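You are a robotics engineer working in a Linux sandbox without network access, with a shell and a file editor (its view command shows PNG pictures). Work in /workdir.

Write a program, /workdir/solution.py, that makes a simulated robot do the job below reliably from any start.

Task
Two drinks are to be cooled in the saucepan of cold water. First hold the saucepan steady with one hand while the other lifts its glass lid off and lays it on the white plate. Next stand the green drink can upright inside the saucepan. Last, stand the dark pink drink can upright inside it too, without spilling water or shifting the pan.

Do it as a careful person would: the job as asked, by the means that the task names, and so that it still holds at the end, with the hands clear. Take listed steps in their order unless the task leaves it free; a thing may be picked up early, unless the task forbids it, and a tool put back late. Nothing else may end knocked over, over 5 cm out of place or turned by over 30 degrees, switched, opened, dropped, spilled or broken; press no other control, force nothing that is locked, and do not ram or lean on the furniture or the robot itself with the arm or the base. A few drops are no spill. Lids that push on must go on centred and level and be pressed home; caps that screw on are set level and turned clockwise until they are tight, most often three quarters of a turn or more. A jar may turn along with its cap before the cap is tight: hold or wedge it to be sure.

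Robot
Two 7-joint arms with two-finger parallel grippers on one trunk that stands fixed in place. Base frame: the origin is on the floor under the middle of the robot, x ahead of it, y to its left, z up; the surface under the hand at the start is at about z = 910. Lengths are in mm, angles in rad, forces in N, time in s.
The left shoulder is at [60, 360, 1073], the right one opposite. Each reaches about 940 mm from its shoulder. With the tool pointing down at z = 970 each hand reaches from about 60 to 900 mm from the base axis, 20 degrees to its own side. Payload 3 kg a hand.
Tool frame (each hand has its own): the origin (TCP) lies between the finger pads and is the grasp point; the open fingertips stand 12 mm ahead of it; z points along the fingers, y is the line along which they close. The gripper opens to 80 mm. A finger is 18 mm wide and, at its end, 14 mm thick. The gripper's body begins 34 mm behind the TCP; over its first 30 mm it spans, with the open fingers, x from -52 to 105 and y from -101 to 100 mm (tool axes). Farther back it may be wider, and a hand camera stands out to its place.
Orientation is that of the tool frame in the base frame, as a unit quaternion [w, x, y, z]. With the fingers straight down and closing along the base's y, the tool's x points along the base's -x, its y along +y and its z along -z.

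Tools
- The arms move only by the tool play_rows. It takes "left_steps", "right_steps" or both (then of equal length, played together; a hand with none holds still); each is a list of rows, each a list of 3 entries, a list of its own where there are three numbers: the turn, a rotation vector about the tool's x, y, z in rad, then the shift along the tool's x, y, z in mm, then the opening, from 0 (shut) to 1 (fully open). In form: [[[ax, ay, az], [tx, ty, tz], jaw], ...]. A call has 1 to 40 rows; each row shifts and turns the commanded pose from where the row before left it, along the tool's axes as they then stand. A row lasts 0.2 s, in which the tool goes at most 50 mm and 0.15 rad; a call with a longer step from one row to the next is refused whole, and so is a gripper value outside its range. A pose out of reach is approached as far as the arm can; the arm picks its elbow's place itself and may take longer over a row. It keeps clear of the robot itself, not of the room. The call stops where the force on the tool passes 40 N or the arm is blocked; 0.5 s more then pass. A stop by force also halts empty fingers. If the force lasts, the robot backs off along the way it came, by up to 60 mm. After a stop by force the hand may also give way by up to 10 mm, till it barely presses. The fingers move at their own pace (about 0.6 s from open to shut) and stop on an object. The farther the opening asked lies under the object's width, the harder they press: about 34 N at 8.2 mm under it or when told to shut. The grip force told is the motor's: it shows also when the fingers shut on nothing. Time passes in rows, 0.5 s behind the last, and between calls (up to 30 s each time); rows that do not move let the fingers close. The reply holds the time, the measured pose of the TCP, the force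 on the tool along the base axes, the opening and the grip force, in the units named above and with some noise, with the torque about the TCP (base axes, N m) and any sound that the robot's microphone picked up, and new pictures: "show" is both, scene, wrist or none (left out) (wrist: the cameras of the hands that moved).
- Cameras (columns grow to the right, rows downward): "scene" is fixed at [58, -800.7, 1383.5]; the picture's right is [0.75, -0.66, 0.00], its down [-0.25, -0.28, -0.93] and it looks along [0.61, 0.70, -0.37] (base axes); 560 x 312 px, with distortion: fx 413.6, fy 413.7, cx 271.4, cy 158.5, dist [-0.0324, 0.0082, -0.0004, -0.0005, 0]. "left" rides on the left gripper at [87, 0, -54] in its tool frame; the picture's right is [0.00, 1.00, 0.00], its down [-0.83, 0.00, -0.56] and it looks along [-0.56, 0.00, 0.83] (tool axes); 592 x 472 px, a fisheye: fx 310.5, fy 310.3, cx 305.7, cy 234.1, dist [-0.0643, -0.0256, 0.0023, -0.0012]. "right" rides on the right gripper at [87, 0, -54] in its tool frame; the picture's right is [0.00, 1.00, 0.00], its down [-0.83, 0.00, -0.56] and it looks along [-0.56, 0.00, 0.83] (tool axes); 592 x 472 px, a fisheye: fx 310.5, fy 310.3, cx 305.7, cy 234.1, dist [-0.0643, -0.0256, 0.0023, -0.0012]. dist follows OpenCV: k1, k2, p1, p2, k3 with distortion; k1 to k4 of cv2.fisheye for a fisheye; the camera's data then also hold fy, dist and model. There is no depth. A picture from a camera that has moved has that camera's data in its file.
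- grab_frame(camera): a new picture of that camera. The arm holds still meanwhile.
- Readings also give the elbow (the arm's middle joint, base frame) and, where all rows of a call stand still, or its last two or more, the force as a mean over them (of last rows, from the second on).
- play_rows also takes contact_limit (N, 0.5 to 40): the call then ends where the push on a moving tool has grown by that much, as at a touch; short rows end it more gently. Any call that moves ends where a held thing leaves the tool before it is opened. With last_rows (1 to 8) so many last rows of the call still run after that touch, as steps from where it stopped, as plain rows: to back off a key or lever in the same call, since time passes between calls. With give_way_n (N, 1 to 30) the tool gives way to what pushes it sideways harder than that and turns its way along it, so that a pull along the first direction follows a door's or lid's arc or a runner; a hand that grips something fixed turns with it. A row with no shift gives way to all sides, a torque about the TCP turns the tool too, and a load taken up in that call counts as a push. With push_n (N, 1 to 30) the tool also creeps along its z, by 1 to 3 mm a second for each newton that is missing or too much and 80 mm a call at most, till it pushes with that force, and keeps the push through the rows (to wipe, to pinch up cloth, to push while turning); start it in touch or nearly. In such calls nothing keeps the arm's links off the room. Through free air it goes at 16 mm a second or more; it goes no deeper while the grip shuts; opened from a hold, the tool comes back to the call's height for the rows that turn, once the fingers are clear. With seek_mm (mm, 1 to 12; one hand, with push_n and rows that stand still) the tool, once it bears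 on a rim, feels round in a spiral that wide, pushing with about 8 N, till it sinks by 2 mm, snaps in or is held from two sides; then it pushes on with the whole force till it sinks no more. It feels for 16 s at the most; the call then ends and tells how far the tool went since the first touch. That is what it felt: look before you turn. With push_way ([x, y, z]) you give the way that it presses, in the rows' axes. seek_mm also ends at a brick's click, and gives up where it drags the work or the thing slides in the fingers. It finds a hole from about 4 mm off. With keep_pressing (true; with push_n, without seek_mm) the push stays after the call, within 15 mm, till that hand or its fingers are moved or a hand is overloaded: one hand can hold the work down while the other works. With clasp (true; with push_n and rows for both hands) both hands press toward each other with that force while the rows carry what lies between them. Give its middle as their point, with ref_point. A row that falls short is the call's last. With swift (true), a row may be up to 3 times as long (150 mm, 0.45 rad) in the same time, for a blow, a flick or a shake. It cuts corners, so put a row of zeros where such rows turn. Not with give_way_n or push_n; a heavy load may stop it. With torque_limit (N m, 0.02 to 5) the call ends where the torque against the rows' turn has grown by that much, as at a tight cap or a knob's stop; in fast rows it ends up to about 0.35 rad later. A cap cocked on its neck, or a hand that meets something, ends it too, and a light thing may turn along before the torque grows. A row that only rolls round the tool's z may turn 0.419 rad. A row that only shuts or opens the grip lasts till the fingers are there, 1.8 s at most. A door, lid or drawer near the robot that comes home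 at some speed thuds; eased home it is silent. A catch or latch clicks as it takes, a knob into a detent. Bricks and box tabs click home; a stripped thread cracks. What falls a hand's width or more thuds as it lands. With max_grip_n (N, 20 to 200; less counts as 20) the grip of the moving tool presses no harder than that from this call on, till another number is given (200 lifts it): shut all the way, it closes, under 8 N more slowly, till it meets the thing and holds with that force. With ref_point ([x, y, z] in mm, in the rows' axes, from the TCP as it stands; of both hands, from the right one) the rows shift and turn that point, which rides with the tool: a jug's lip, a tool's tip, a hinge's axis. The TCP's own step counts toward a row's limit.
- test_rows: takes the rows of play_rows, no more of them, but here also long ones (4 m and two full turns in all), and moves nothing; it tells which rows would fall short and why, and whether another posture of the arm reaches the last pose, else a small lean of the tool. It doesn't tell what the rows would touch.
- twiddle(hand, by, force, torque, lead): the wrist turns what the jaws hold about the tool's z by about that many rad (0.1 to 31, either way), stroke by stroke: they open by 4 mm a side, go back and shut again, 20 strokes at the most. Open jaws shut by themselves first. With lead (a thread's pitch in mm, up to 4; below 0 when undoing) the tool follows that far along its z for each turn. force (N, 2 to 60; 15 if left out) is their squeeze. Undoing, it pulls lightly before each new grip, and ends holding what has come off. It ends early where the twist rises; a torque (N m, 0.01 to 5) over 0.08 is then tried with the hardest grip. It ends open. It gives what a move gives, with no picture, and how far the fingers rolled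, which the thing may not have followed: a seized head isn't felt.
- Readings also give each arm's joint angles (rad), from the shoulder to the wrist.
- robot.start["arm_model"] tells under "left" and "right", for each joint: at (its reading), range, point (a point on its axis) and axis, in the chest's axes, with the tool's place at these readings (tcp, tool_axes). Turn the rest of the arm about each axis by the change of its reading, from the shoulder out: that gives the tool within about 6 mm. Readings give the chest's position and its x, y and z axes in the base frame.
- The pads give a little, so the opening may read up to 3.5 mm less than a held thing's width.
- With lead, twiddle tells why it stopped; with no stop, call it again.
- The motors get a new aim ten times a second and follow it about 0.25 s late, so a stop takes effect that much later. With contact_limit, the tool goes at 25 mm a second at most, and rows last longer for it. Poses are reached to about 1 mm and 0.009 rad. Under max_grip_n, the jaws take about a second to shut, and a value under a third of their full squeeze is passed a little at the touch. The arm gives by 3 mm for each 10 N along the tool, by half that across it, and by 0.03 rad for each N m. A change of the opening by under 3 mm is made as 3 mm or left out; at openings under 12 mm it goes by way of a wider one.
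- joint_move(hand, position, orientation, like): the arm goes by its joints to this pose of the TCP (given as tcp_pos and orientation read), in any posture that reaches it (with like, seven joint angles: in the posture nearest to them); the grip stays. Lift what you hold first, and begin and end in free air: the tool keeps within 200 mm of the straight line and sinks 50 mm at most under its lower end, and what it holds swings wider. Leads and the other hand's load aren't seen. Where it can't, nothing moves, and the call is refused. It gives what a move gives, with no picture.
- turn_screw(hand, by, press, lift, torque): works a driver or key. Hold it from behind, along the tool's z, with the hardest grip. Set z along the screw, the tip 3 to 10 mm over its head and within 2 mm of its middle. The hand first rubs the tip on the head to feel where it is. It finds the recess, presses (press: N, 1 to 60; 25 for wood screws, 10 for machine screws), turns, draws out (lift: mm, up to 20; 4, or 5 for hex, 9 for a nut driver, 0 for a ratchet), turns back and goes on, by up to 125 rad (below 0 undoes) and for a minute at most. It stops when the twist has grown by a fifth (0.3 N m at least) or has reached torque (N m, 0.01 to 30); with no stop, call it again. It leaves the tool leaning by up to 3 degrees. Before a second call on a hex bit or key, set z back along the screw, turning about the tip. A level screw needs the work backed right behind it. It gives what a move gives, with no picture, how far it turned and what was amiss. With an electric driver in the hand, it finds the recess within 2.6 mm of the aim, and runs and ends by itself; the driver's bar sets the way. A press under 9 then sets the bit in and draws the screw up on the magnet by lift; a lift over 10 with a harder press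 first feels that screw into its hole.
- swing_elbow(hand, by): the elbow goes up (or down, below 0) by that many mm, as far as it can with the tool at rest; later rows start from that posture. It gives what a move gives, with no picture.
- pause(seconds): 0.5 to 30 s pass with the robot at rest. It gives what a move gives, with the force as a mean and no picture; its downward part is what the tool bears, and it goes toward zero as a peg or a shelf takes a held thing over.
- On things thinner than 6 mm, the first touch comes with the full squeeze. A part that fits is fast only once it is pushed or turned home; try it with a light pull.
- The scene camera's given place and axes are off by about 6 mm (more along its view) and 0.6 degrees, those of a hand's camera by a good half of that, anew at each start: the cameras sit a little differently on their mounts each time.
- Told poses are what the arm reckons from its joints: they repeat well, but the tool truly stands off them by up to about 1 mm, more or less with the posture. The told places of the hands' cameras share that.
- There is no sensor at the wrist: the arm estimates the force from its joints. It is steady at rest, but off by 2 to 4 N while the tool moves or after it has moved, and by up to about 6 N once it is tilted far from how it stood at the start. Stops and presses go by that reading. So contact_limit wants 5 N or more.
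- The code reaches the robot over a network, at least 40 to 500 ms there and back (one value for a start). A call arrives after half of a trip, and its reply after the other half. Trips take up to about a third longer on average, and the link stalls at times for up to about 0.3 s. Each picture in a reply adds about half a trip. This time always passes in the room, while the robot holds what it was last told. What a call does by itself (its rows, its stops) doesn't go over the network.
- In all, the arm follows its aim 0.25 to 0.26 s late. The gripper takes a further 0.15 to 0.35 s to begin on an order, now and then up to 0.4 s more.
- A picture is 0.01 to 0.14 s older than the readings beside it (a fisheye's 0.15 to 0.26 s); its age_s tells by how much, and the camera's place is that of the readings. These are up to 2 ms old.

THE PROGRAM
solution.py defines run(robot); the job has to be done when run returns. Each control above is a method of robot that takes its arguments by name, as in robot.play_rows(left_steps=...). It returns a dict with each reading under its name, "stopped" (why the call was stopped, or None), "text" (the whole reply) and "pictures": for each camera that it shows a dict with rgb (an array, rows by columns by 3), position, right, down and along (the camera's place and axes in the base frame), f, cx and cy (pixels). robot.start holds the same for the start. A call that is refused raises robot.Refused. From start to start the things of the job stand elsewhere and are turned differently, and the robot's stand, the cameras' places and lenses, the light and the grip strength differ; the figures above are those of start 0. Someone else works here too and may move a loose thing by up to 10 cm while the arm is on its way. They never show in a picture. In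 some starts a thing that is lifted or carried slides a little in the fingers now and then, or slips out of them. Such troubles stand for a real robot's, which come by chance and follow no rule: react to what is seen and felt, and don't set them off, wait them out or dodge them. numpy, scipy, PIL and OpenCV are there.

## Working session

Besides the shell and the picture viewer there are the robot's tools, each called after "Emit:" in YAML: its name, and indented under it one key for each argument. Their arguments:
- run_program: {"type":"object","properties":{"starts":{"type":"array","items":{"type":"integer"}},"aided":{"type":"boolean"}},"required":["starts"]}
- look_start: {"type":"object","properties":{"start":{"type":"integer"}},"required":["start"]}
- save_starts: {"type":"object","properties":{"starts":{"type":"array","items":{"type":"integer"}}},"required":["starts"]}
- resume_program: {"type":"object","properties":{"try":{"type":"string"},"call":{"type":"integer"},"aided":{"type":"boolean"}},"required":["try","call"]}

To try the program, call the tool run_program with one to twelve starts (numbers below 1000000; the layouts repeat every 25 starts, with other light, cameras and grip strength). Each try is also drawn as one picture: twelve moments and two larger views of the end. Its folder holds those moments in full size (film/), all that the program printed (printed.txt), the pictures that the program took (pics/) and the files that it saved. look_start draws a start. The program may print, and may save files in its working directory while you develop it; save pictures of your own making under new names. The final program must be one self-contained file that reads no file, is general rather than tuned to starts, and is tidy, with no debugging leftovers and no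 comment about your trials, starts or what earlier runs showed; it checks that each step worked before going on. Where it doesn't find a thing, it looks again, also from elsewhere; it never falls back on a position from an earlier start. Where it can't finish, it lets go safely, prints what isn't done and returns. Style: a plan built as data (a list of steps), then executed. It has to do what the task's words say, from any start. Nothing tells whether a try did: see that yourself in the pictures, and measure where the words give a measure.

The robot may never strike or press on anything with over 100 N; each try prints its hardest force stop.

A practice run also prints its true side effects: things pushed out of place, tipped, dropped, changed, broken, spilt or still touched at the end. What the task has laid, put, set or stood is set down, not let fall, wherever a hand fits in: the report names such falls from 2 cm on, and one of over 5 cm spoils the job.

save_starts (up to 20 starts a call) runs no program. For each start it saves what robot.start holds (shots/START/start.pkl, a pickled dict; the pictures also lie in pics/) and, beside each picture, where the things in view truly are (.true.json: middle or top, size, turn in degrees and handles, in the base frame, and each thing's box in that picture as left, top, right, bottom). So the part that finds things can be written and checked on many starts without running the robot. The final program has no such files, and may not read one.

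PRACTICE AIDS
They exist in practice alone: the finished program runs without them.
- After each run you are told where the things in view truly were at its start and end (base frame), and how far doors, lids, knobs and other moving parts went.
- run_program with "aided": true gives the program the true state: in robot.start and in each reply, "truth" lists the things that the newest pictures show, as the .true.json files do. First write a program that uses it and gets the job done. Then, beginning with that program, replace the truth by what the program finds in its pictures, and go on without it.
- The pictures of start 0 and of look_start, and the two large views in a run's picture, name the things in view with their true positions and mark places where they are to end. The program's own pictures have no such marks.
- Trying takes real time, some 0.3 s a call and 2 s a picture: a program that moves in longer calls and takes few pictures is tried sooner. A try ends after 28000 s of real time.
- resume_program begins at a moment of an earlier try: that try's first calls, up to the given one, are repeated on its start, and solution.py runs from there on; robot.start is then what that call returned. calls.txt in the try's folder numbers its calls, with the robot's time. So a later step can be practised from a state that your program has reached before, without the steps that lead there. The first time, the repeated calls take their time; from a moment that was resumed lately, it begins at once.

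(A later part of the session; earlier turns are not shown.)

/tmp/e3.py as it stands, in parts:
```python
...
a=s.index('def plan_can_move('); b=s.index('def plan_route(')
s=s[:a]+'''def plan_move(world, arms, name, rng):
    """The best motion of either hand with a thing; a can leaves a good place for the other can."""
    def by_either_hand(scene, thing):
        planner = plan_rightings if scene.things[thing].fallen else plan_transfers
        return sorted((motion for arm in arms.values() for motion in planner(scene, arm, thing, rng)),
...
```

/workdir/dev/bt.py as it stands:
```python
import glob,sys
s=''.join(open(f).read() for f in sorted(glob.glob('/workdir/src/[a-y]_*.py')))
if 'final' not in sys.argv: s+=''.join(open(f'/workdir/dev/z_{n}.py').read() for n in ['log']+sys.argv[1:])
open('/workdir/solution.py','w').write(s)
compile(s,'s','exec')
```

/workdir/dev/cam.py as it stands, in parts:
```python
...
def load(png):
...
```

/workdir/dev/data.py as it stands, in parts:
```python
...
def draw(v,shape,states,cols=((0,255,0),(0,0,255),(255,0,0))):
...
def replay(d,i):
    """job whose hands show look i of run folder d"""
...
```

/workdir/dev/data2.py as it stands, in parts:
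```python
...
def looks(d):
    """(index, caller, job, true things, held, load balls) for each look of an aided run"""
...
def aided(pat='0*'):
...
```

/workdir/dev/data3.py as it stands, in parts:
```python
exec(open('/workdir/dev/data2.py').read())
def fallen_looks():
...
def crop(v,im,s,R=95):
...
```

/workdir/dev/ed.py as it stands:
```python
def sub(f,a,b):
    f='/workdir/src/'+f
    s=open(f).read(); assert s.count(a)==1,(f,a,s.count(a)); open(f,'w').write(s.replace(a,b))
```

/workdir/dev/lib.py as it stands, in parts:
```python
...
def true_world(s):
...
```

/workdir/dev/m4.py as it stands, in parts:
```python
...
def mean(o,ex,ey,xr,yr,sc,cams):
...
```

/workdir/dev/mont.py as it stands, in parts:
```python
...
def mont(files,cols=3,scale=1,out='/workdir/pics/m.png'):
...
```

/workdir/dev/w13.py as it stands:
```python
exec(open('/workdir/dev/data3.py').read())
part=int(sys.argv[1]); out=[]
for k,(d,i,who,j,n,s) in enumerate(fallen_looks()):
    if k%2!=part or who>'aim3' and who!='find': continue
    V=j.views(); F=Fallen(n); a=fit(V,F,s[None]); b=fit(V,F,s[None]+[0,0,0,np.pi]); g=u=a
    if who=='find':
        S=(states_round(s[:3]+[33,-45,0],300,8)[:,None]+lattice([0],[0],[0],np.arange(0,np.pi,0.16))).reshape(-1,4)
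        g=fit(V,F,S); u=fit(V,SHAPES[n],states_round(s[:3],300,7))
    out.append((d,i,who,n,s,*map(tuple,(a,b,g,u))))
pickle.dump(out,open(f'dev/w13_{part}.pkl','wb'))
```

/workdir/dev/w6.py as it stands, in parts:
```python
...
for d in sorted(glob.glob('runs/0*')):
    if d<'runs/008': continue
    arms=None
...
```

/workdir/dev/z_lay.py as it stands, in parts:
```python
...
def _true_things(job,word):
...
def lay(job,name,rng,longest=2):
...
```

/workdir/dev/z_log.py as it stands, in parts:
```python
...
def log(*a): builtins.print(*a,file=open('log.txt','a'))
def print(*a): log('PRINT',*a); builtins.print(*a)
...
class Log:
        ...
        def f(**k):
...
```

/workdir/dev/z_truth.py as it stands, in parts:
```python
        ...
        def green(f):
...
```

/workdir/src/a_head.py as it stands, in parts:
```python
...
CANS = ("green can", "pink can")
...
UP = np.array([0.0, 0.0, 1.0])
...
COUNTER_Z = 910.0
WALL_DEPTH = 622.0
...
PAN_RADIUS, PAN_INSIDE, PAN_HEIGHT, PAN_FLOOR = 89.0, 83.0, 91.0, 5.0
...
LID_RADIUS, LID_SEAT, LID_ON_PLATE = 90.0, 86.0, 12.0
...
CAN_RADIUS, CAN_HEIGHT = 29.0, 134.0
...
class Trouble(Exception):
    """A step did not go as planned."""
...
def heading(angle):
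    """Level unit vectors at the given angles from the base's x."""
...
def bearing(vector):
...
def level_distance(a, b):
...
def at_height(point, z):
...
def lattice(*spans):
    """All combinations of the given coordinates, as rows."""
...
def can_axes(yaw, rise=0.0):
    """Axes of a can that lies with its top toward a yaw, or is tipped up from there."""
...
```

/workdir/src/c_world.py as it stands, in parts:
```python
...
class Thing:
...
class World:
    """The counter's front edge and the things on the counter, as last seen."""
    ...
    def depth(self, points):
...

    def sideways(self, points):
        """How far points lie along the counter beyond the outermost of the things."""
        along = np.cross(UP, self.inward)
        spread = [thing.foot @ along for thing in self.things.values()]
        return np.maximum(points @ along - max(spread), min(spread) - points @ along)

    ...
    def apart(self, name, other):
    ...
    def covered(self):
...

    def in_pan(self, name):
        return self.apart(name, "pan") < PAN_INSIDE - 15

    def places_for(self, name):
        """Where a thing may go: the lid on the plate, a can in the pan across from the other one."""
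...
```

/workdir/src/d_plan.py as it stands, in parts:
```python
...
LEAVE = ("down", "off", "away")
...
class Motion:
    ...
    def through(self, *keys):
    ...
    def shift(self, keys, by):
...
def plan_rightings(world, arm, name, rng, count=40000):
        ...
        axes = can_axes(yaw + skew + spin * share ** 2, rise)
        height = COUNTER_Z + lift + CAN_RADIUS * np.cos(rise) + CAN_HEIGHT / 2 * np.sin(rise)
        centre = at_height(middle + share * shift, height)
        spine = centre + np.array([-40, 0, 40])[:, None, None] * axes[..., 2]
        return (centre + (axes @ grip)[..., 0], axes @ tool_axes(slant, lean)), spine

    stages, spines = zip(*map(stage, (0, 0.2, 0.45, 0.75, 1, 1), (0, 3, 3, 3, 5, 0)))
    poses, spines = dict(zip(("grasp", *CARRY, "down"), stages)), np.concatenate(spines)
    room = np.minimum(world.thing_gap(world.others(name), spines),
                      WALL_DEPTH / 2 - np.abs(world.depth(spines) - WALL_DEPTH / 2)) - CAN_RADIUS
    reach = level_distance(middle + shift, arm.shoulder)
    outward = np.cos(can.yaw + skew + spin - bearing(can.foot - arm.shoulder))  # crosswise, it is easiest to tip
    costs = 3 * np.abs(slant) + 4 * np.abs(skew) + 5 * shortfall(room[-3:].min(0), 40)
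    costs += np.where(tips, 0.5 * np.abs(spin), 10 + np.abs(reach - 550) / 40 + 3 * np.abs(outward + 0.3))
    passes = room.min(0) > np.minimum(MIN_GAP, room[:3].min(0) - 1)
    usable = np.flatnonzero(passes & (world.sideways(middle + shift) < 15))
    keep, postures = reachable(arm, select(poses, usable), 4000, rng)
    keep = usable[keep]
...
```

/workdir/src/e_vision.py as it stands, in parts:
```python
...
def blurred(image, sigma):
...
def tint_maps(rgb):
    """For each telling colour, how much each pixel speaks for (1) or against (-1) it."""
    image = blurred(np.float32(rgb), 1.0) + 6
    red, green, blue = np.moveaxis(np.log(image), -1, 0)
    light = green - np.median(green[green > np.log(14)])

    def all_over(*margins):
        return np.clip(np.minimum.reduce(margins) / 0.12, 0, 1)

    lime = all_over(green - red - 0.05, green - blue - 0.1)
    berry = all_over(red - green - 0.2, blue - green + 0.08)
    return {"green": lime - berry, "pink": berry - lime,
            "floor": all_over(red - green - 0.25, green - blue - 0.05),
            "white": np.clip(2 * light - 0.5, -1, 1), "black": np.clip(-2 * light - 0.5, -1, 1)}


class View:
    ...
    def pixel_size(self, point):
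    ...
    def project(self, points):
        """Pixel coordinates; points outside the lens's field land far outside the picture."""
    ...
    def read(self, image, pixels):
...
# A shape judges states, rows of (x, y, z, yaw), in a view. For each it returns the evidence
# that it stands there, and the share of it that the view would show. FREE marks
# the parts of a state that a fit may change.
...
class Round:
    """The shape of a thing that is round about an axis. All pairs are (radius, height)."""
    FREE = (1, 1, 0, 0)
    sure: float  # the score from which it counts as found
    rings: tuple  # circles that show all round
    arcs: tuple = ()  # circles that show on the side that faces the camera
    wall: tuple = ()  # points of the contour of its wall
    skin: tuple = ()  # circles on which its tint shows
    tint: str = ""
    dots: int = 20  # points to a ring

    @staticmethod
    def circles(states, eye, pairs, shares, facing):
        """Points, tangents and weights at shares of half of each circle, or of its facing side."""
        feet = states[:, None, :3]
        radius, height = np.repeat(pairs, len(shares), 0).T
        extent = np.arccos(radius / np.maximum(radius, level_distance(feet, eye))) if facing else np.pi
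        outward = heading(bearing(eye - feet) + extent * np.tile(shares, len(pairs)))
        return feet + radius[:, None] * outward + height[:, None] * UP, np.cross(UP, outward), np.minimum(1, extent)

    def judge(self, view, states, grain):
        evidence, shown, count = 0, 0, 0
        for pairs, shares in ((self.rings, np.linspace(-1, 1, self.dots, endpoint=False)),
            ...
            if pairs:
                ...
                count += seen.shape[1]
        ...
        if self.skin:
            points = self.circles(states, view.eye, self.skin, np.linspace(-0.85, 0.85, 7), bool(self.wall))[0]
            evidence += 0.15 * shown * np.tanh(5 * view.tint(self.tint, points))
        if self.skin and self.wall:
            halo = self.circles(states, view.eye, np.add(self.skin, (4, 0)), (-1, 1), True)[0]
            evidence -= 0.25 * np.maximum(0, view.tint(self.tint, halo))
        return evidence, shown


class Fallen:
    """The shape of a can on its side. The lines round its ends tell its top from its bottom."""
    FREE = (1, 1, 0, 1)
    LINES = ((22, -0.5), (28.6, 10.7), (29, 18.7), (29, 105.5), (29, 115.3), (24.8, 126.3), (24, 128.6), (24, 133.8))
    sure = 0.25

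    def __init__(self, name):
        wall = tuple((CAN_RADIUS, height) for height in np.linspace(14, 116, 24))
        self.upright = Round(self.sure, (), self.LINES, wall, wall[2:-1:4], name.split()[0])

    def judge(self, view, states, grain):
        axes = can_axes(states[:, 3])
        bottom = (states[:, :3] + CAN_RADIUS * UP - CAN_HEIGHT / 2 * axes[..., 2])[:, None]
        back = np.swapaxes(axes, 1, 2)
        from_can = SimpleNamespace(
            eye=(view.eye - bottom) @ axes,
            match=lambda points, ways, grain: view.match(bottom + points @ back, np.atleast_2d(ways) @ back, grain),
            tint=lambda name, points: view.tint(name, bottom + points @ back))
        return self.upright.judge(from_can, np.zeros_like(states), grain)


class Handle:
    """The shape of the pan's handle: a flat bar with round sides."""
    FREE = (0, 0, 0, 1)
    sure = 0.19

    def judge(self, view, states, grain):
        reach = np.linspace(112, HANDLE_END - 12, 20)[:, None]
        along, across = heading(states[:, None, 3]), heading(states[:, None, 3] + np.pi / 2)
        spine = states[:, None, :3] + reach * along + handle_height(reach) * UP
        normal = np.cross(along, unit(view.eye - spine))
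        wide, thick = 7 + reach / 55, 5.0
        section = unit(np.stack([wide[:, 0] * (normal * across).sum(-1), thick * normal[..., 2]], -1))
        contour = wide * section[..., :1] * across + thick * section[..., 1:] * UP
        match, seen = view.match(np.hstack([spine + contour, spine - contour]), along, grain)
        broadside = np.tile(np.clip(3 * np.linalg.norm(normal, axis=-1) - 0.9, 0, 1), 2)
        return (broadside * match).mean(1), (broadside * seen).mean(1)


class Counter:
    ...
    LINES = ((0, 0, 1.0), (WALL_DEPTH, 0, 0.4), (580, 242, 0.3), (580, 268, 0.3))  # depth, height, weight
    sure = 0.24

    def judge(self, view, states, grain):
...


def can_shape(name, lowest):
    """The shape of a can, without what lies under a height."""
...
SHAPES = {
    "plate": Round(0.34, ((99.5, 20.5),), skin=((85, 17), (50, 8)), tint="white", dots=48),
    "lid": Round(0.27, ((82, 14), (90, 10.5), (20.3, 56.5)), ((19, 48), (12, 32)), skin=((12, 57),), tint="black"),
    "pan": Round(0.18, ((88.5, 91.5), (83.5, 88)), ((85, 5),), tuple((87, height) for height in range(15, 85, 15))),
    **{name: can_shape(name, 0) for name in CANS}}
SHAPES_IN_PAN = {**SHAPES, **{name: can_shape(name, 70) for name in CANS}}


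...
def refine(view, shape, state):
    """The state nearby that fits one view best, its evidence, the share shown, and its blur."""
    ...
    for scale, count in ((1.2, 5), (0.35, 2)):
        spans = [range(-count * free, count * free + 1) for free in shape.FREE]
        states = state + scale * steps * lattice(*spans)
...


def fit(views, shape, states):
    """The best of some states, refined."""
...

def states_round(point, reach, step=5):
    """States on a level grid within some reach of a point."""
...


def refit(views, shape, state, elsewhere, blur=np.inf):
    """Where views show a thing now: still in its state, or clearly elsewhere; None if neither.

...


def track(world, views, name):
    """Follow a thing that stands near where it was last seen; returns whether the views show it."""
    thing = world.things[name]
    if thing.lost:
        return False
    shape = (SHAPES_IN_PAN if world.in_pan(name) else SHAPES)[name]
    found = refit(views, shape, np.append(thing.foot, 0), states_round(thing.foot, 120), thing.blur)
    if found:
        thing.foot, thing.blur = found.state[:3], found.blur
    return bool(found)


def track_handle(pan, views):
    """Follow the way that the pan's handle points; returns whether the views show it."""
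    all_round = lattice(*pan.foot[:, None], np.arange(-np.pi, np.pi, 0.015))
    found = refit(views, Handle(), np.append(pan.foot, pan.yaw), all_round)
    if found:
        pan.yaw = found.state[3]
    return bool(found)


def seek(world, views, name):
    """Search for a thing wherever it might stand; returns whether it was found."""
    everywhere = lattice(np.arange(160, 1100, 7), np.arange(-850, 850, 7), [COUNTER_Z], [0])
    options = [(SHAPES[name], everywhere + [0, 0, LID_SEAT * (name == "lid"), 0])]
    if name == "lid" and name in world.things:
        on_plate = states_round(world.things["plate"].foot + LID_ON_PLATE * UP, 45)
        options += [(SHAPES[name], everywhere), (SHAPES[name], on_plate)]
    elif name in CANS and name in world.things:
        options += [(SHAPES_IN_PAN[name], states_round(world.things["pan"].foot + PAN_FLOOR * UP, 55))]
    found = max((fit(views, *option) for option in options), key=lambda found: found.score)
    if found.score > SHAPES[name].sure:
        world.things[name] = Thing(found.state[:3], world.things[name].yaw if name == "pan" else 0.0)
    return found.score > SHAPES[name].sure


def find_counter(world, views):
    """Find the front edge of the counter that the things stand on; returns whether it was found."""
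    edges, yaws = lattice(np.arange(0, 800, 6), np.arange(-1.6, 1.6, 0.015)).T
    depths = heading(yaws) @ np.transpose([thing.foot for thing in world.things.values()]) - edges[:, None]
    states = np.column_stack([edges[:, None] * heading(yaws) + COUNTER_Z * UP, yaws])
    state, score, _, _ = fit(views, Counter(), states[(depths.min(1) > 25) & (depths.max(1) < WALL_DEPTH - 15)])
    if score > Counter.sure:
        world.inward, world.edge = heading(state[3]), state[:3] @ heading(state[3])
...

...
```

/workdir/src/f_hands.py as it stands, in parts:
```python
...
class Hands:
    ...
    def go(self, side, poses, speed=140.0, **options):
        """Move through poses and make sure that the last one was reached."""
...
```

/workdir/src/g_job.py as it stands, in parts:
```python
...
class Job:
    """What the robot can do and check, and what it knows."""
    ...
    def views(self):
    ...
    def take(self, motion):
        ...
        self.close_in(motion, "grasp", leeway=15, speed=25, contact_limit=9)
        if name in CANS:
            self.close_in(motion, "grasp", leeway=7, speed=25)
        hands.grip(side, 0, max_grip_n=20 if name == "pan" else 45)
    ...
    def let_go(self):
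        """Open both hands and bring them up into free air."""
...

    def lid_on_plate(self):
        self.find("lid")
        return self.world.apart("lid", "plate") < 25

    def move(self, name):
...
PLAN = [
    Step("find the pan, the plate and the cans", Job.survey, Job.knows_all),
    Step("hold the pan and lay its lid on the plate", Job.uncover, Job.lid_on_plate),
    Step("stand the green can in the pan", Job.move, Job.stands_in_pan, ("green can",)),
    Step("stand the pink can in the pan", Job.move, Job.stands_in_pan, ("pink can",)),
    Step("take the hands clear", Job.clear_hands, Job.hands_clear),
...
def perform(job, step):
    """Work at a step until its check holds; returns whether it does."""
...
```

```bash
cd /workdir && cat > dev/w15.py <<'EOF'
exec(open('/workdir/dev/data3.py').read())
D={}; RID={}
for d,i,who,j,n,s in fallen_looks():
    v=min(j.views(),key=lambda v:v.pixel_size(s[:3])); L=np.log(blurred(np.float32(v.camera['rgb']),1.0)+6); rg=L[...,0]-L[...,1]; bg=L[...,2]-L[...,1]
    s=fit([v],Fallen(n),s[None]).state
    def circ(y,pairs,im):
        ax=can_axes(y); b=s[:3]+29*UP-67*ax[:,2]
        P=Round.circles(np.zeros((1,4)),(v.eye-b)@ax,pairs,np.linspace(-.8,.8,15),True)[0]; return v.read(im,v.project(b+P@ax.T)).reshape(len(pairs),15)
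    if who=='find' and n[0]=='p':
        pr=[(29,h) for h in range(25,110,5)]; a,b=circ(s[3],pr,rg),circ(s[3],pr,bg); ok=L[...,1]>np.log(14); fl=(rg>0.3)&(bg<-0.1)
        D.setdefault(d,[]).append([np.median(a[a>0.25]),np.median(b[a>0.25]),np.median(rg[ok]),np.median(bg[ok]),np.median(rg[fl]),np.median(bg[fl])])
    sg=1 if n[0]=='p' else -1
    r=[max(sg*(circ(y,[(24.5,127.5+k),(23.8,132+k),(26.3,123+k)],rg).mean(1)@[1,-.5,-.5]) for k in np.arange(-2,2.1,.5)) for y in (s[3],s[3]+np.pi)]
    RID.setdefault((who,n),[]).append(r)
for d in D: print(d,np.nanmedian(D[d],0))
for k in sorted(RID): x=np.array(RID[k]); print(k,len(x),np.percentile(x[:,0],[0,10,50,100]),np.percentile(x[:,1],[0,50,90,100]),(x[:,0]<=x[:,1]).sum())
EOF
OMP_NUM_THREADS=1 python3 dev/w15.py 2>&1 | grep -v -i warn
```

```text
014_start0 [ 0.49  0.15 -0.    0.    0.39 -0.11]
014_start4 [ 0.32  0.12 -0.03  0.    0.35 -0.12]
015_start11 [ 0.63  0.13  0.04 -0.08  0.51 -0.25]
015_start17 [ 0.59  0.25  0.    0.01  0.5  -0.21]
015_start19 [ 0.55  0.12 -0.02 -0.07  0.55 -0.14]
015_start38 [ 0.54  0.04  0.06 -0.1   0.47 -0.23]
015_start5 [ 0.56  0.16  0.01 -0.03  0.43 -0.18]
015_start9 [ 0.59  0.17  0.02 -0.01  0.47 -0.17]
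012_start1022 [ 0.44 -0.07  0.02 -0.09  0.38 -0.42]
('aim1', 'green can') 9 [-0.    0.02  0.07  0.13] [-0.04  0.02  0.03  0.03] 0
('aim1', 'pink can') 13 [0.08 0.15 0.18 0.24] [0.01 0.03 0.05 0.06] 0
('aim2', 'green can') 9 [0.06 0.12 0.31 0.38] [0.   0.02 0.03 0.04] 0
('aim2', 'pink can') 13 [0.08 0.2  0.29 0.44] [0.   0.06 0.09 0.1 ] 0
('aim3', 'green can') 9 [0.   0.   0.04 0.73] [0.   0.03 0.04 0.04] 3
('aim3', 'pink can') 13 [0.03 0.04 0.13 0.41] [0.02 0.07 0.1  0.15] 5
('aim4', 'green can') 1 [-0. -0. -0. -0.] [-0. -0. -0. -0.] 1
('aim5', 'green can') 1 [-0. -0. -0. -0.] [-0. -0. -0. -0.] 1
('aim6', 'green can') 1 [-0. -0. -0. -0.] [-0. -0. -0. -0.] 1
('find', 'green can') 47 [0.   0.01 0.02 0.09] [-0.05  0.    0.01  0.01] 2
('find', 'pink can') 79 [-0.    0.    0.08  0.2 ] [-0.07  0.    0.02  0.06] 2
```

```bash
cd /workdir && cat > dev/w16.py <<'EOF'
exec(open('/workdir/dev/data2.py').read())
part=int(sys.argv[1]); out=[]
ds=[os.path.basename(d) for d in sorted(glob.glob('runs/0*')) if d>='runs/008' and os.path.exists(d+'/look01.pkl')]
everywhere = lattice(np.arange(160, 1100, 7), np.arange(-850, 850, 7), [COUNTER_Z], [0])
for d in ds[part::2]:
    V=replay(d,0).views()+replay(d,1).views(); st,w=true_world(int(d.split('start')[1])%25)
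    for n in ('lid','plate')+CANS:
        S=everywhere+[0,0,LID_SEAT*(n=='lid'),0]; f=w.things[n].foot; near=level_distance(S,f)<60
        a=fit(V,SHAPES[n],S[near]); b=fit(V,SHAPES[n],S[~near]); out.append((d,n,a.score,b.score,level_distance(a.state,f)))
    w2=World(); w2.things=w.things; ok=find_counter(w2,V); out.append((d,'counter',float(ok),0,abs(w2.edge-w.edge) if ok else 0))
pickle.dump(out,open(f'dev/w16_{part}.pkl','wb'))
EOF
cat > dev/w17.py <<'EOF'
import pickle,numpy as np
np.set_printoptions(precision=2,suppress=True)
R=sum([pickle.load(open(f'dev/w16_{p}.pkl','rb')) for p in (0,1)],[])
for n in ('lid','plate','green can','pink can','counter'):
    x=np.array([r[2:] for r in R if r[1]==n]); print(n,len(x),'true',np.sort(x[:,0])[:5],np.median(x[:,0]).round(2),'false',np.sort(x[:,1])[-4:],'margin',np.sort(x[:,0]-x[:,1])[:4],'err',x[:,2].max().round())
EOF
run2(){ (OMP_NUM_THREADS=1 python3 $1 0 & OMP_NUM_THREADS=1 python3 $1 1; wait) 2>&1 | tail; }
run2 dev/w16.py; python3 dev/w17.py
python3 - <<'EOF'
import sys; sys.path.insert(0,'/workdir/dev')
from ed import sub
sub('e_vision.py','''    light = green - np.median(green[green > np.log(14)])
''','''    lit = green > np.log(14)
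    light, warmth = green - np.median(green[lit]), max(0, np.median((green - blue)[lit]))
''')
sub('e_vision.py','blue - green + 0.08)','blue - green + warmth + 0.08)')
sub('e_vision.py','"pink": berry - lime,\n','"pink": berry - lime, "toward green": green - red, "toward pink": red - green,\n')
EOF
run2 dev/w16.py; python3 dev/w17.py
```

```text
lid 46 true [0.36 0.37 0.38 0.38 0.39] 0.41 false [0.25 0.25 0.29 0.34] margin [0.04 0.12 0.14 0.14] err 5.0
plate 46 true [0.43 0.45 0.48 0.5  0.54] 0.58 false [0.26 0.26 0.27 0.27] margin [0.2  0.22 0.22 0.23] err 6.0
green can 46 true [0.35 0.35 0.38 0.38 0.39] 0.49 false [0.27 0.29 0.3  0.31] margin [0.07 0.08 0.1  0.13] err 8.0
pink can 46 true [0.18 0.3  0.31 0.33 0.33] 0.46 false [0.3  0.32 0.32 0.33] margin [-0.1   0.02  0.04  0.06] err 14.0
counter 46 true [1. 1. 1. 1. 1.] 1.0 false [0. 0. 0. 0.] margin [1. 1. 1. 1.] err 6.0
lid 46 true [0.36 0.37 0.38 0.38 0.39] 0.41 false [0.25 0.25 0.29 0.34] margin [0.04 0.12 0.14 0.14] err 5.0
plate 46 true [0.43 0.45 0.48 0.5  0.54] 0.58 false [0.26 0.26 0.27 0.27] margin [0.2  0.22 0.22 0.23] err 6.0
green can 46 true [0.35 0.35 0.38 0.38 0.39] 0.49 false [0.27 0.29 0.3  0.31] margin [0.07 0.08 0.1  0.13] err 8.0
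pink can 46 true [0.2  0.3  0.32 0.33 0.35] 0.46 false [0.3  0.32 0.32 0.33] margin [-0.08  0.05  0.06  0.06] err 13.0
counter 46 true [1. 1. 1. 1. 1.] 1.0 false [0. 0. 0. 0.] margin [1. 1. 1. 1.] err 6.0
```

```bash
cd /workdir && cat > dev/w18.py <<'EOF'
exec(open('/workdir/dev/data3.py').read())
R=sum([pickle.load(open(f'dev/w16_{p}.pkl','rb')) for p in (0,1)],[]); ims=[]
everywhere = lattice(np.arange(160, 1100, 7), np.arange(-850, 850, 7), [COUNTER_Z], [0])
R=[r for r in R if r[1]!='counter']
for kind,r in [('false',r) for r in sorted(R,key=lambda r:-r[3]/SHAPES[r[1]].sure)[:11]]+[('true',r) for r in sorted(R,key=lambda r:r[2]/SHAPES[r[1]].sure)[:4]]:
    d,n=r[:2]; V=replay(d,0).views()+replay(d,1).views(); st,w=true_world(int(d.split('start')[1])%25)
    S=everywhere+[0,0,LID_SEAT*(n=='lid'),0]; f=w.things[n].foot; near=level_distance(S,f)<60
    b=fit(V,SHAPES[n],S[near if kind=='true' else ~near]); E=[refine(v,SHAPES[n],b.state) for v in V]
    print(kind,d,n,b.state[:2].round(),'%.2f sh%.1f blur%.1f depth %.0f'%(b.score,b.shown,b.blur,w.depth(b.state[:3])),np.array([e[1] for e in E]),'true at',f[:2])
    for k in np.argsort([-e[1] for e in E])[:2]: ims.append(crop(V[k],draw(V[k],SHAPES[n],[E[k][0]]),b.state+[0,0,35,0],130)[::3,::3].repeat(2,0).repeat(2,1))
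mont(ims,6,1)
EOF
rm pics/m.png; OMP_NUM_THREADS=1 python3 dev/w18.py
```

```text
false 008_start20 lid [1087. -747.] 0.34 sh0.8 blur10.1 depth -230 [0.   0.38 0.   0.  ] true at [633. 216.]
false 011_start11 pink can [742.  34.] 0.33 sh3.8 blur1.6 depth 372 [0.26 0.39 0.29 0.4 ] true at [ 739. -126.]
false 012_start63007 pink can [773.  76.] 0.32 sh4.0 blur1.7 depth 353 [0.28 0.38 0.36 0.37] true at [ 961. -254.]
false 015_start11 pink can [742.  35.] 0.32 sh3.8 blur1.6 depth 372 [0.26 0.39 0.29 0.37] true at [ 739. -126.]
false 012_start107020 lid [ 871. -712.] 0.29 sh1.9 blur6.4 depth -357 [0.   0.37 0.   0.25] true at [633. 216.]
false 011_start17 green can [791.  12.] 0.31 sh3.4 blur2.6 depth 371 [0.27 0.32 0.2  0.37] true at [923. 152.]
false 011_start3 pink can [697.  77.] 0.30 sh3.7 blur1.8 depth 327 [0.25 0.37 0.23 0.36] true at [677. 193.]
false 015_start17 green can [792.  12.] 0.30 sh3.4 blur2.6 depth 372 [0.27 0.32 0.19 0.35] true at [923. 152.]
false 008_start14 pink can [ 716. -147.] 0.30 sh4.0 blur1.8 depth 346 [0.25 0.41 0.24 0.4 ] true at [ 891. -271.]
false 010_start14 pink can [ 716. -147.] 0.30 sh4.0 blur1.8 depth 346 [0.25 0.41 0.24 0.4 ] true at [ 891. -271.]
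false 014_start0 pink can [840. 144.] 0.30 sh4.0 blur1.7 depth 420 [0.38 0.27 0.33 0.31] true at [787. -81.]
true 010_start24 pink can [906.  94.] 0.20 sh4.0 blur2.7 depth 486 [0.1  0.41 0.08 0.29] true at [908.  97.]
true 011_start30 pink can [882. -51.] 0.30 sh1.0 blur5.2 depth 512 [0.03 0.18 0.14 0.07] true at [892. -49.]
true 015_start5 pink can [879. -46.] 0.32 sh0.9 blur5.1 depth 509 [0.2  0.19 0.   0.01] true at [892. -49.]
true 012_start52005 pink can [890. -49.] 0.33 sh1.6 blur3.1 depth 520 [0.33 0.16 0.05 0.09] true at [892. -49.]
```

View /workdir/pics/m.png

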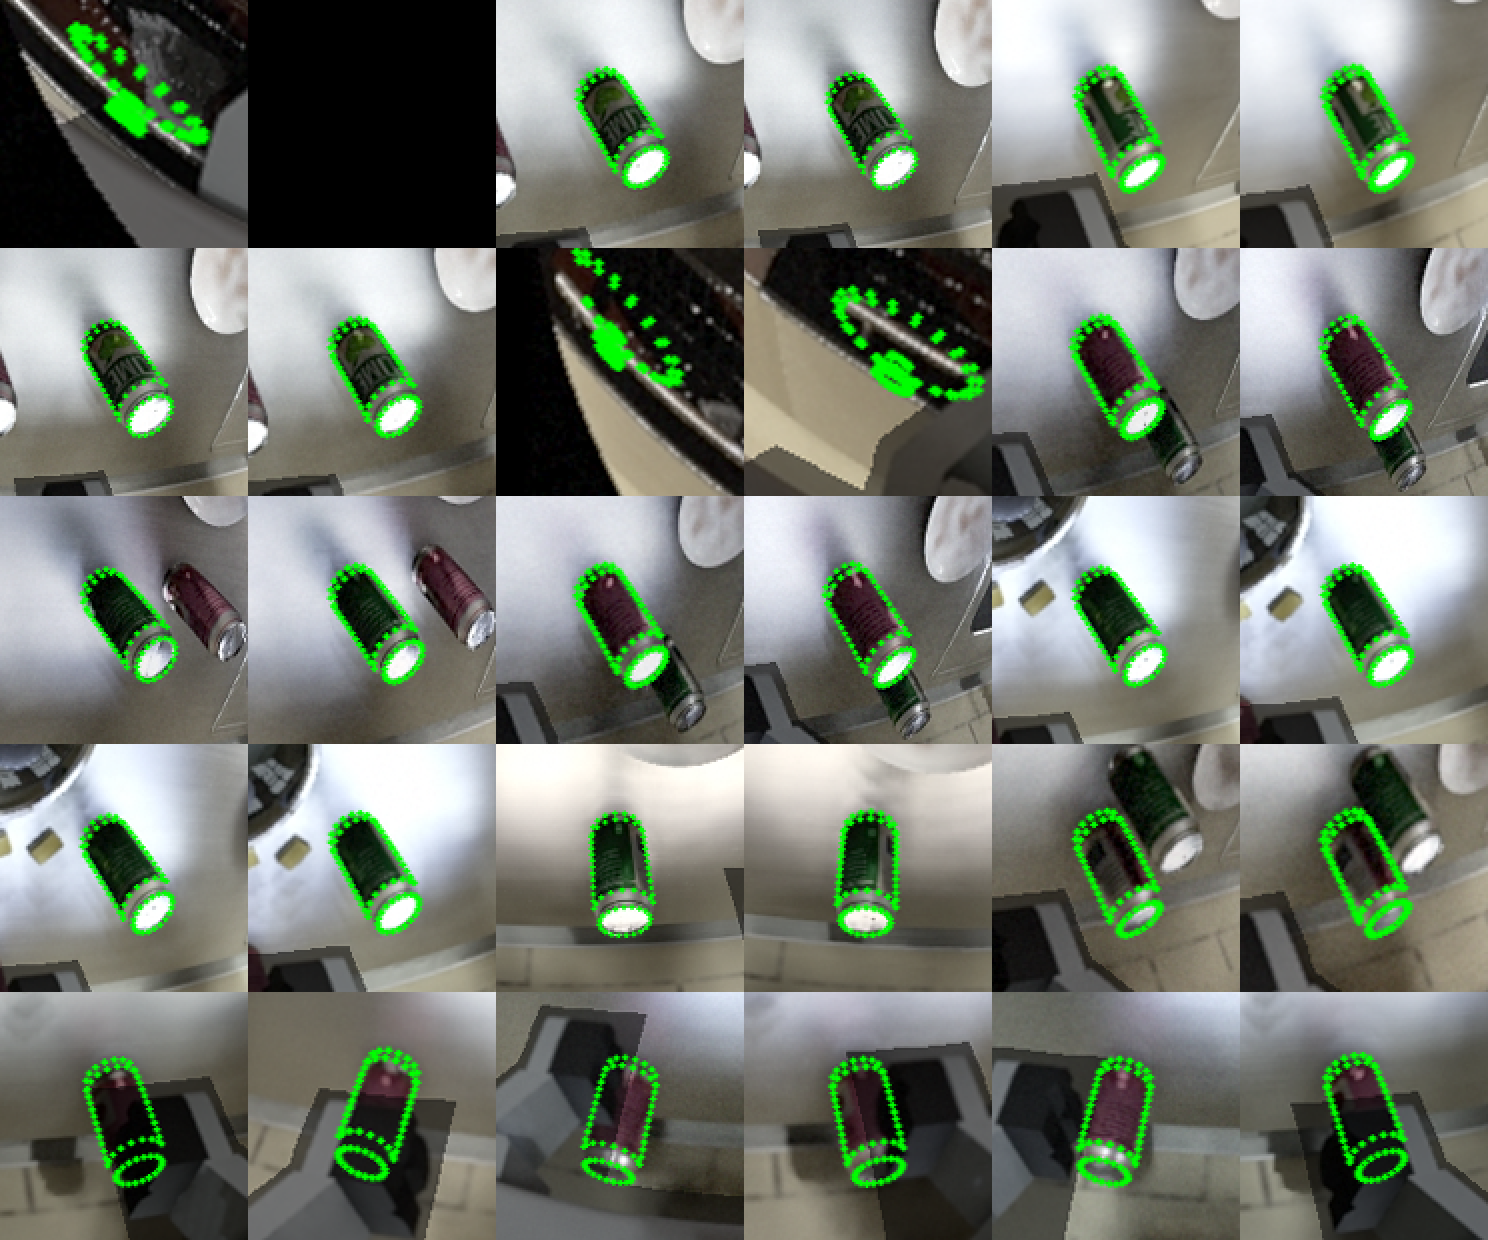

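```bash
cd /workdir && cat > /tmp/e8.py <<'EOF'
import sys; sys.path.insert(0,'/workdir/dev')
from ed import sub
sub('e_vision.py','''            evidence += 0.15 * shown * np.tanh(5 * view.tint(self.tint, points))
        if self.skin and self.wall:
            halo = self.circles(states, view.eye, np.add(self.skin, (4, 0)), (-1, 1), True)[0]
            evidence -= 0.25 * np.maximum(0, view.tint(self.tint, halo))
''','''            tinted = shown * np.tanh(5 * view.tint(self.tint, points))
            evidence += 0.15 * tinted
            if self.wall:  # a can has its own tint, not the other's, and none of it beyond its wall
                halo = self.circles(states, view.eye, np.add(self.skin, (4, 0)), (-1, 1), True)[0]
                evidence += 0.2 * np.minimum(0, tinted) - 0.25 * np.maximum(0, view.tint(self.tint, halo))
''')
sub('e_vision.py','''    FREE = (1, 1, 0, 0)
    sure: float''','''    sure: float''')
sub('e_vision.py','''    dots: int = 20  # points to a ring
''','''    dots: int = 20  # points to a ring
    free: tuple = (1, 1, 0, 0)
''')
s=open('/workdir/src/e_vision.py').read()
a=s.index('class Fallen'); b=s.index('class Handle')
s=s[:a]+'''class Fallen:
    """The shape of a can on its side."""
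    LINES = ((22, -0.5), (28.6, 10.7), (29, 18.7), (29, 105.5), (29, 115.3), (24.8, 126.3), (24, 128.6), (24, 133.8))
    NECK = np.array([(26.3, 123), (24.5, 127.5), (23.8, 132)])  # a tinted band between bare metal
    sure, free = 0.25, (1, 1, 0, 1)

    def __init__(self, name):
        wall = tuple((CAN_RADIUS, height) for height in np.linspace(14, 116, 24))
        self.upright = Round(self.sure, (), self.LINES, wall, wall[2:-1:4], name.split()[0])

    @staticmethod
    def as_if_upright(view, states):
        """The view from the frame of each can, in which that can stands at the origin."""
        axes = can_axes(states[:, 3])
        bottom = (states[:, :3] + CAN_RADIUS * UP - CAN_HEIGHT / 2 * axes[..., 2])[:, None]
        back = np.swapaxes(axes, 1, 2)
        return SimpleNamespace(
            eye=(view.eye - bottom) @ axes,
            match=lambda points, ways, grain: view.match(bottom + points @ back, np.atleast_2d(ways) @ back, grain),
            tint=lambda name, points: view.tint(name, bottom + points @ back))

    def judge(self, view, states, grain):
        return self.upright.judge(self.as_if_upright(view, states), np.zeros_like(states), grain)

    def band(self, view, state):
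        """How clearly the band on the neck shows, if the top is where the state has it."""
        view = self.as_if_upright(view, state[None])

        def tint_at(circle):
            points = Round.circles(np.zeros((1, 4)), view.eye, [circle], np.linspace(-0.8, 0.8, 15), True)[0]
            return view.tint("toward " + self.upright.tint, points)[0]

        return max(np.dot([tint_at(circle) for circle in self.NECK + (0, error)], (-0.5, 1, -0.5))
                   for error in np.linspace(-2, 2, 9))


'''+s[b:]
s=s.replace('''    FREE = (0, 0, 0, 1)
    sure = 0.19
''','''    sure, free = 0.19, (0, 0, 0, 1)
''').replace('''    FREE = (1, 1, 0, 1)
    LINES''','''    LINES''').replace('    sure = 0.24\n','    sure, free = 0.24, (1, 1, 0, 1)\n').replace('shape.FREE','shape.free').replace('would show. FREE marks','would show. "free" marks')
s=s.replace('''SHAPES_IN_PAN = {**SHAPES, **{name: can_shape(name, 70) for name in CANS}}
''','''CANS_IN_PAN = {name: can_shape(name, 70) for name in CANS}
STRAY_LID = replace(SHAPES["lid"], free=(1, 1, 1, 0))  # it may have come to rest on something
''')
a=s.index('def states_round'); b=s.index('def refit')
s=s[:a]+'''def states_round(point, reach, step=5, yaws=(0,)):
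    """States on a level grid within some reach of a point."""
    span = np.arange(-reach, reach + 1, step)
    offsets = lattice(span, span, [0], yaws)
    return np.append(point, 0) + offsets[np.hypot(*offsets.T[:2]) <= reach]


def fallen_states(point, reach):
    return states_round(at_height(point, COUNTER_Z), reach, 8, np.arange(0, np.pi, 0.16))


'''+s[b:]
a=s.index('def track('); b=s.index('def track_handle')
s=s[:a]+'''def track(world, views, name):
    """Follow a thing that rests near where it was last seen; returns whether the views show it."""
    thing = world.things[name]
    shape, elsewhere = SHAPES[name], states_round(thing.foot, 120)
    if thing.fallen:
        shape, elsewhere = Fallen(name), fallen_states(thing.foot, 120)
    elif name in CANS and world.in_pan(name):
        shape = CANS_IN_PAN[name]
    elif name == "lid" and not (world.covered() or world.lid_on_plate()):
        shape = STRAY_LID
    found = not thing.lost and refit(views, shape, np.append(thing.foot, thing.yaw), elsewhere, thing.blur)
    if found:
        thing.foot, thing.blur = found.state[:3], found.blur
    if found and thing.fallen:
        either_way = found.state + lattice([0], [0], [0], [0, np.pi])
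        thing.yaw = max(either_way, key=lambda state: sum(shape.band(view, state) for view in views))[3]
    return bool(found)


'''+s[b:]
a=s.index('def seek('); b=s.index('def find_counter')
s=s[:a]+'''def seek(world, views, name):
    """Search for a thing wherever and however it might rest; returns whether it was found."""
    known = world.things.get(name)
    everywhere = lattice(np.arange(160, 1100, 7), np.arange(-850, 850, 7), [COUNTER_Z], [0])
    options = [(SHAPES[name], everywhere + [0, 0, LID_SEAT * (name == "lid"), 0])]
    if known and name == "lid":
        options = [(SHAPES[name], states_round(world.things["pan"].foot + LID_SEAT * UP, 150)),
                   (SHAPES[name], states_round(world.places_for(name)[0], 20)), (STRAY_LID, everywhere + [0, 0, 6, 0])]
    elif known and name in CANS:
        options += [(CANS_IN_PAN[name], states_round(world.things["pan"].foot + PAN_FLOOR * UP, 55)),
                    (Fallen(name), fallen_states(known.foot, 450))]
    if known:
        options = [(shape, states[world.inland(states[:, :3]) > 0]) for shape, states in options]
    found, shape = max(((fit(views, *option), option[0]) for option in options), key=lambda pair: pair[0].score)
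    if found.score < shape.sure or found.blur > 5:
        return False
    yaw = known.yaw if name == "pan" else found.state[3]
    world.things[name] = Thing(found.state[:3], yaw, fallen=isinstance(shape, Fallen))
    return True


'''+s[b:]
open('/workdir/src/e_vision.py','w').write(s)
sub('c_world.py','''    def sideways(self''','''    def inland(self, points):
        """How far points lie from the front edge or the wall, whichever is nearer."""
        return np.minimum(self.depth(points), WALL_DEPTH - self.depth(points))

    def sideways(self''')
sub('c_world.py','''    def in_pan(self''','''    def lid_on_plate(self):
        return self.apart("lid", "plate") < 25

    def in_pan(self''')
sub('g_job.py','return self.world.apart("lid", "plate") < 25','return self.world.lid_on_plate()')
sub('d_plan.py','''spines),
                      WALL_DEPTH / 2 - np.abs(world.depth(spines) - WALL_DEPTH / 2)) - CAN_RADIUS''','''spines), world.inland(spines)) - CAN_RADIUS''')
EOF
python3 /tmp/e8.py; cat > dev/w19.py <<'EOF'
exec(open('/workdir/dev/data3.py').read())
part=int(sys.argv[1]); out=[]
for d in (aided('008*')+aided('01[01]*'))[part::2]:
    for i,who,j,T,held,load in looks(d):
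        if len(T)<5 or who!='find' or i>30: continue
        V=j.views(); st,w=true_world(int(d.split('start')[1])%25); w.things=T
        for n in CANS:
            if min(level_distance(v.eye,T[n].foot) for v in V)>330: continue
            a=fit(V,(CANS_IN_PAN if w.in_pan(n) else SHAPES)[n],states_round(T[n].foot,20)); S=fallen_states(T[n].foot,250); b=fit(V,Fallen(n),S[w.inland(S[:,:3])>0])
            out.append((d,i,n,bool(w.in_pan(n)),a.score,b.score,b.blur,level_distance(b.state,T[n].foot)))
pickle.dump(out,open(f'dev/w19_{part}.pkl','wb'))
EOF
run2(){ (OMP_NUM_THREADS=1 python3 $1 0 & OMP_NUM_THREADS=1 python3 $1 1; wait) 2>&1 | tail; }
run2 dev/w13.py; python3 dev/w14.py; run2 dev/w19.py; python3 - <<'EOF'
import pickle,numpy as np
R=sum([pickle.load(open(f'/workdir/dev/w19_{p}.pkl','rb')) for p in (0,1)],[]); print(len(R),np.percentile([r[5] for r in R],[50,90,100]))
for r in sorted(R,key=lambda r:r[4]-r[5])[:10]: print(*r[:4],np.round(r[4:],2))
EOF
```

```text
find 126 true [0.21 0.23 0.3  0.33 0.41 0.46] flipmargin [-0.03 -0.02 -0.01  0.01  0.03  0.04] err [2.03 8.11]
aim1 22 true [0.3  0.3  0.32 0.36 0.42 0.43] flipmargin [-0.02 -0.02 -0.    0.01  0.03  0.03] err [1.29 8.29]
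aim2 22 true [0.24 0.31 0.33 0.37 0.42 0.45] flipmargin [-0.01 -0.01  0.01  0.03  0.05  0.07] err [0.74 3.62]
aim3 22 true [0.24 0.29 0.33 0.36 0.44 0.44] flipmargin [-0.    0.01  0.01  0.03  0.06  0.07] err [0.96 3.15]
upright [0.09 0.12 0.16 0.18 0.23 0.3 ] margin [0.03 0.08 0.12 0.15 0.22 0.24]
015_start17 34 pink can e3 ey0.01 true 0.34 sh2.0 found 0.33 up 0.30
158 [0.19663302 0.25808536 0.35175149]
008_start7 11 pink can False [0.0000e+00 1.2000e-01 9.3000e+00 1.4492e+02]
010_start8 9 pink can False [ 0.28  0.29  2.91 49.16]
010_start4 26 green can True [ 0.24  0.21  1.96 95.34]
008_start20 26 green can True [ 0.29  0.25  1.5  22.7 ]
011_start30 25 pink can True [ 0.27  0.19  3.07 45.17]
008_start7 25 green can True [2.5000e-01 1.7000e-01 4.2600e+00 2.5784e+02]
011_start10 25 green can True [  0.26   0.17   4.43 113.65]
008_start6 18 pink can False [ 0.37  0.28  3.93 45.01]
008_start14 7 pink can False [ 0.35  0.25  3.25 74.75]
008_start16 12 pink can False [ 0.33  0.23  3.56 12.27]
```

```bash
cd /workdir && cat > /tmp/e9.py <<'EOF'
import sys; sys.path.insert(0,'/workdir/dev')
from ed import sub
sub('e_vision.py','sure, free = 0.25, (1, 1, 0, 1)','sure, free = 0.23, (1, 1, 0, 1)')
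sub('e_vision.py','''    found, shape = max(((fit(views, *option), option[0]) for option in options), key=lambda pair: pair[0].score)
''','''    fits = [(fit(views, shape, states), shape) for shape, states in options]
    found, shape = max(fits, key=lambda pair: pair[0].score - 0.03 * isinstance(pair[1], Fallen))
''')
sub('g_job.py','''        if name in CANS:
            self.close_in''','''        if name in CANS and not motion.origin.fallen:
            self.close_in''')
EOF
python3 /tmp/e9.py; cat > dev/z_recover.py <<'EOF'

def _run(robot):
    job=Job(robot); job.tablets=_true_things(job,'tablet'); perform(job,PLAN[0]); rng=np.random.default_rng(int(robot.start['left_tcp_pos'][0]*10)); w=job.world
    job.tablets+=_true_things(job,'tablet')
    # fixture: one put-back of the lid, then the lid laid off the plate's middle
    calls=[0]
    def line_up(motion,slide):
        calls[0]+=1
        if calls[0]==1: raise Trouble('FIXTURE put-back')
        Job.line_up(job,motion,slide)
        if calls[0]==2:
            by=rng.choice([45,70,110])*heading(bearing(job.arms[motion.side].shoulder-motion.place)+rng.uniform(-1.5,1.5))
            motion.shift(('above',)+LEAVE,by); job.hands.go(motion.side,motion.through('above')); log('FIXTURE off',by)
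    job.line_up=line_up
    print('LID',perform(job,PLAN[1])); del job.line_up
    for name,step in zip(CANS,PLAN[2:]):
        f=w.things[name].foot
        try: lay(job,name,rng)
        except Trouble as e: print('FIXTURE',e); job.let_go(); w.__dict__.pop('places_for',0); job.__dict__.pop('line_up',0)
        w.things[name]=Thing(f,lost=True); log('FIXTURE laid')
        print(name,perform(job,step))
    perform(job,PLAN[4])
EOF
python3 dev/bt.py lay recover
```

```text
(no output)
```

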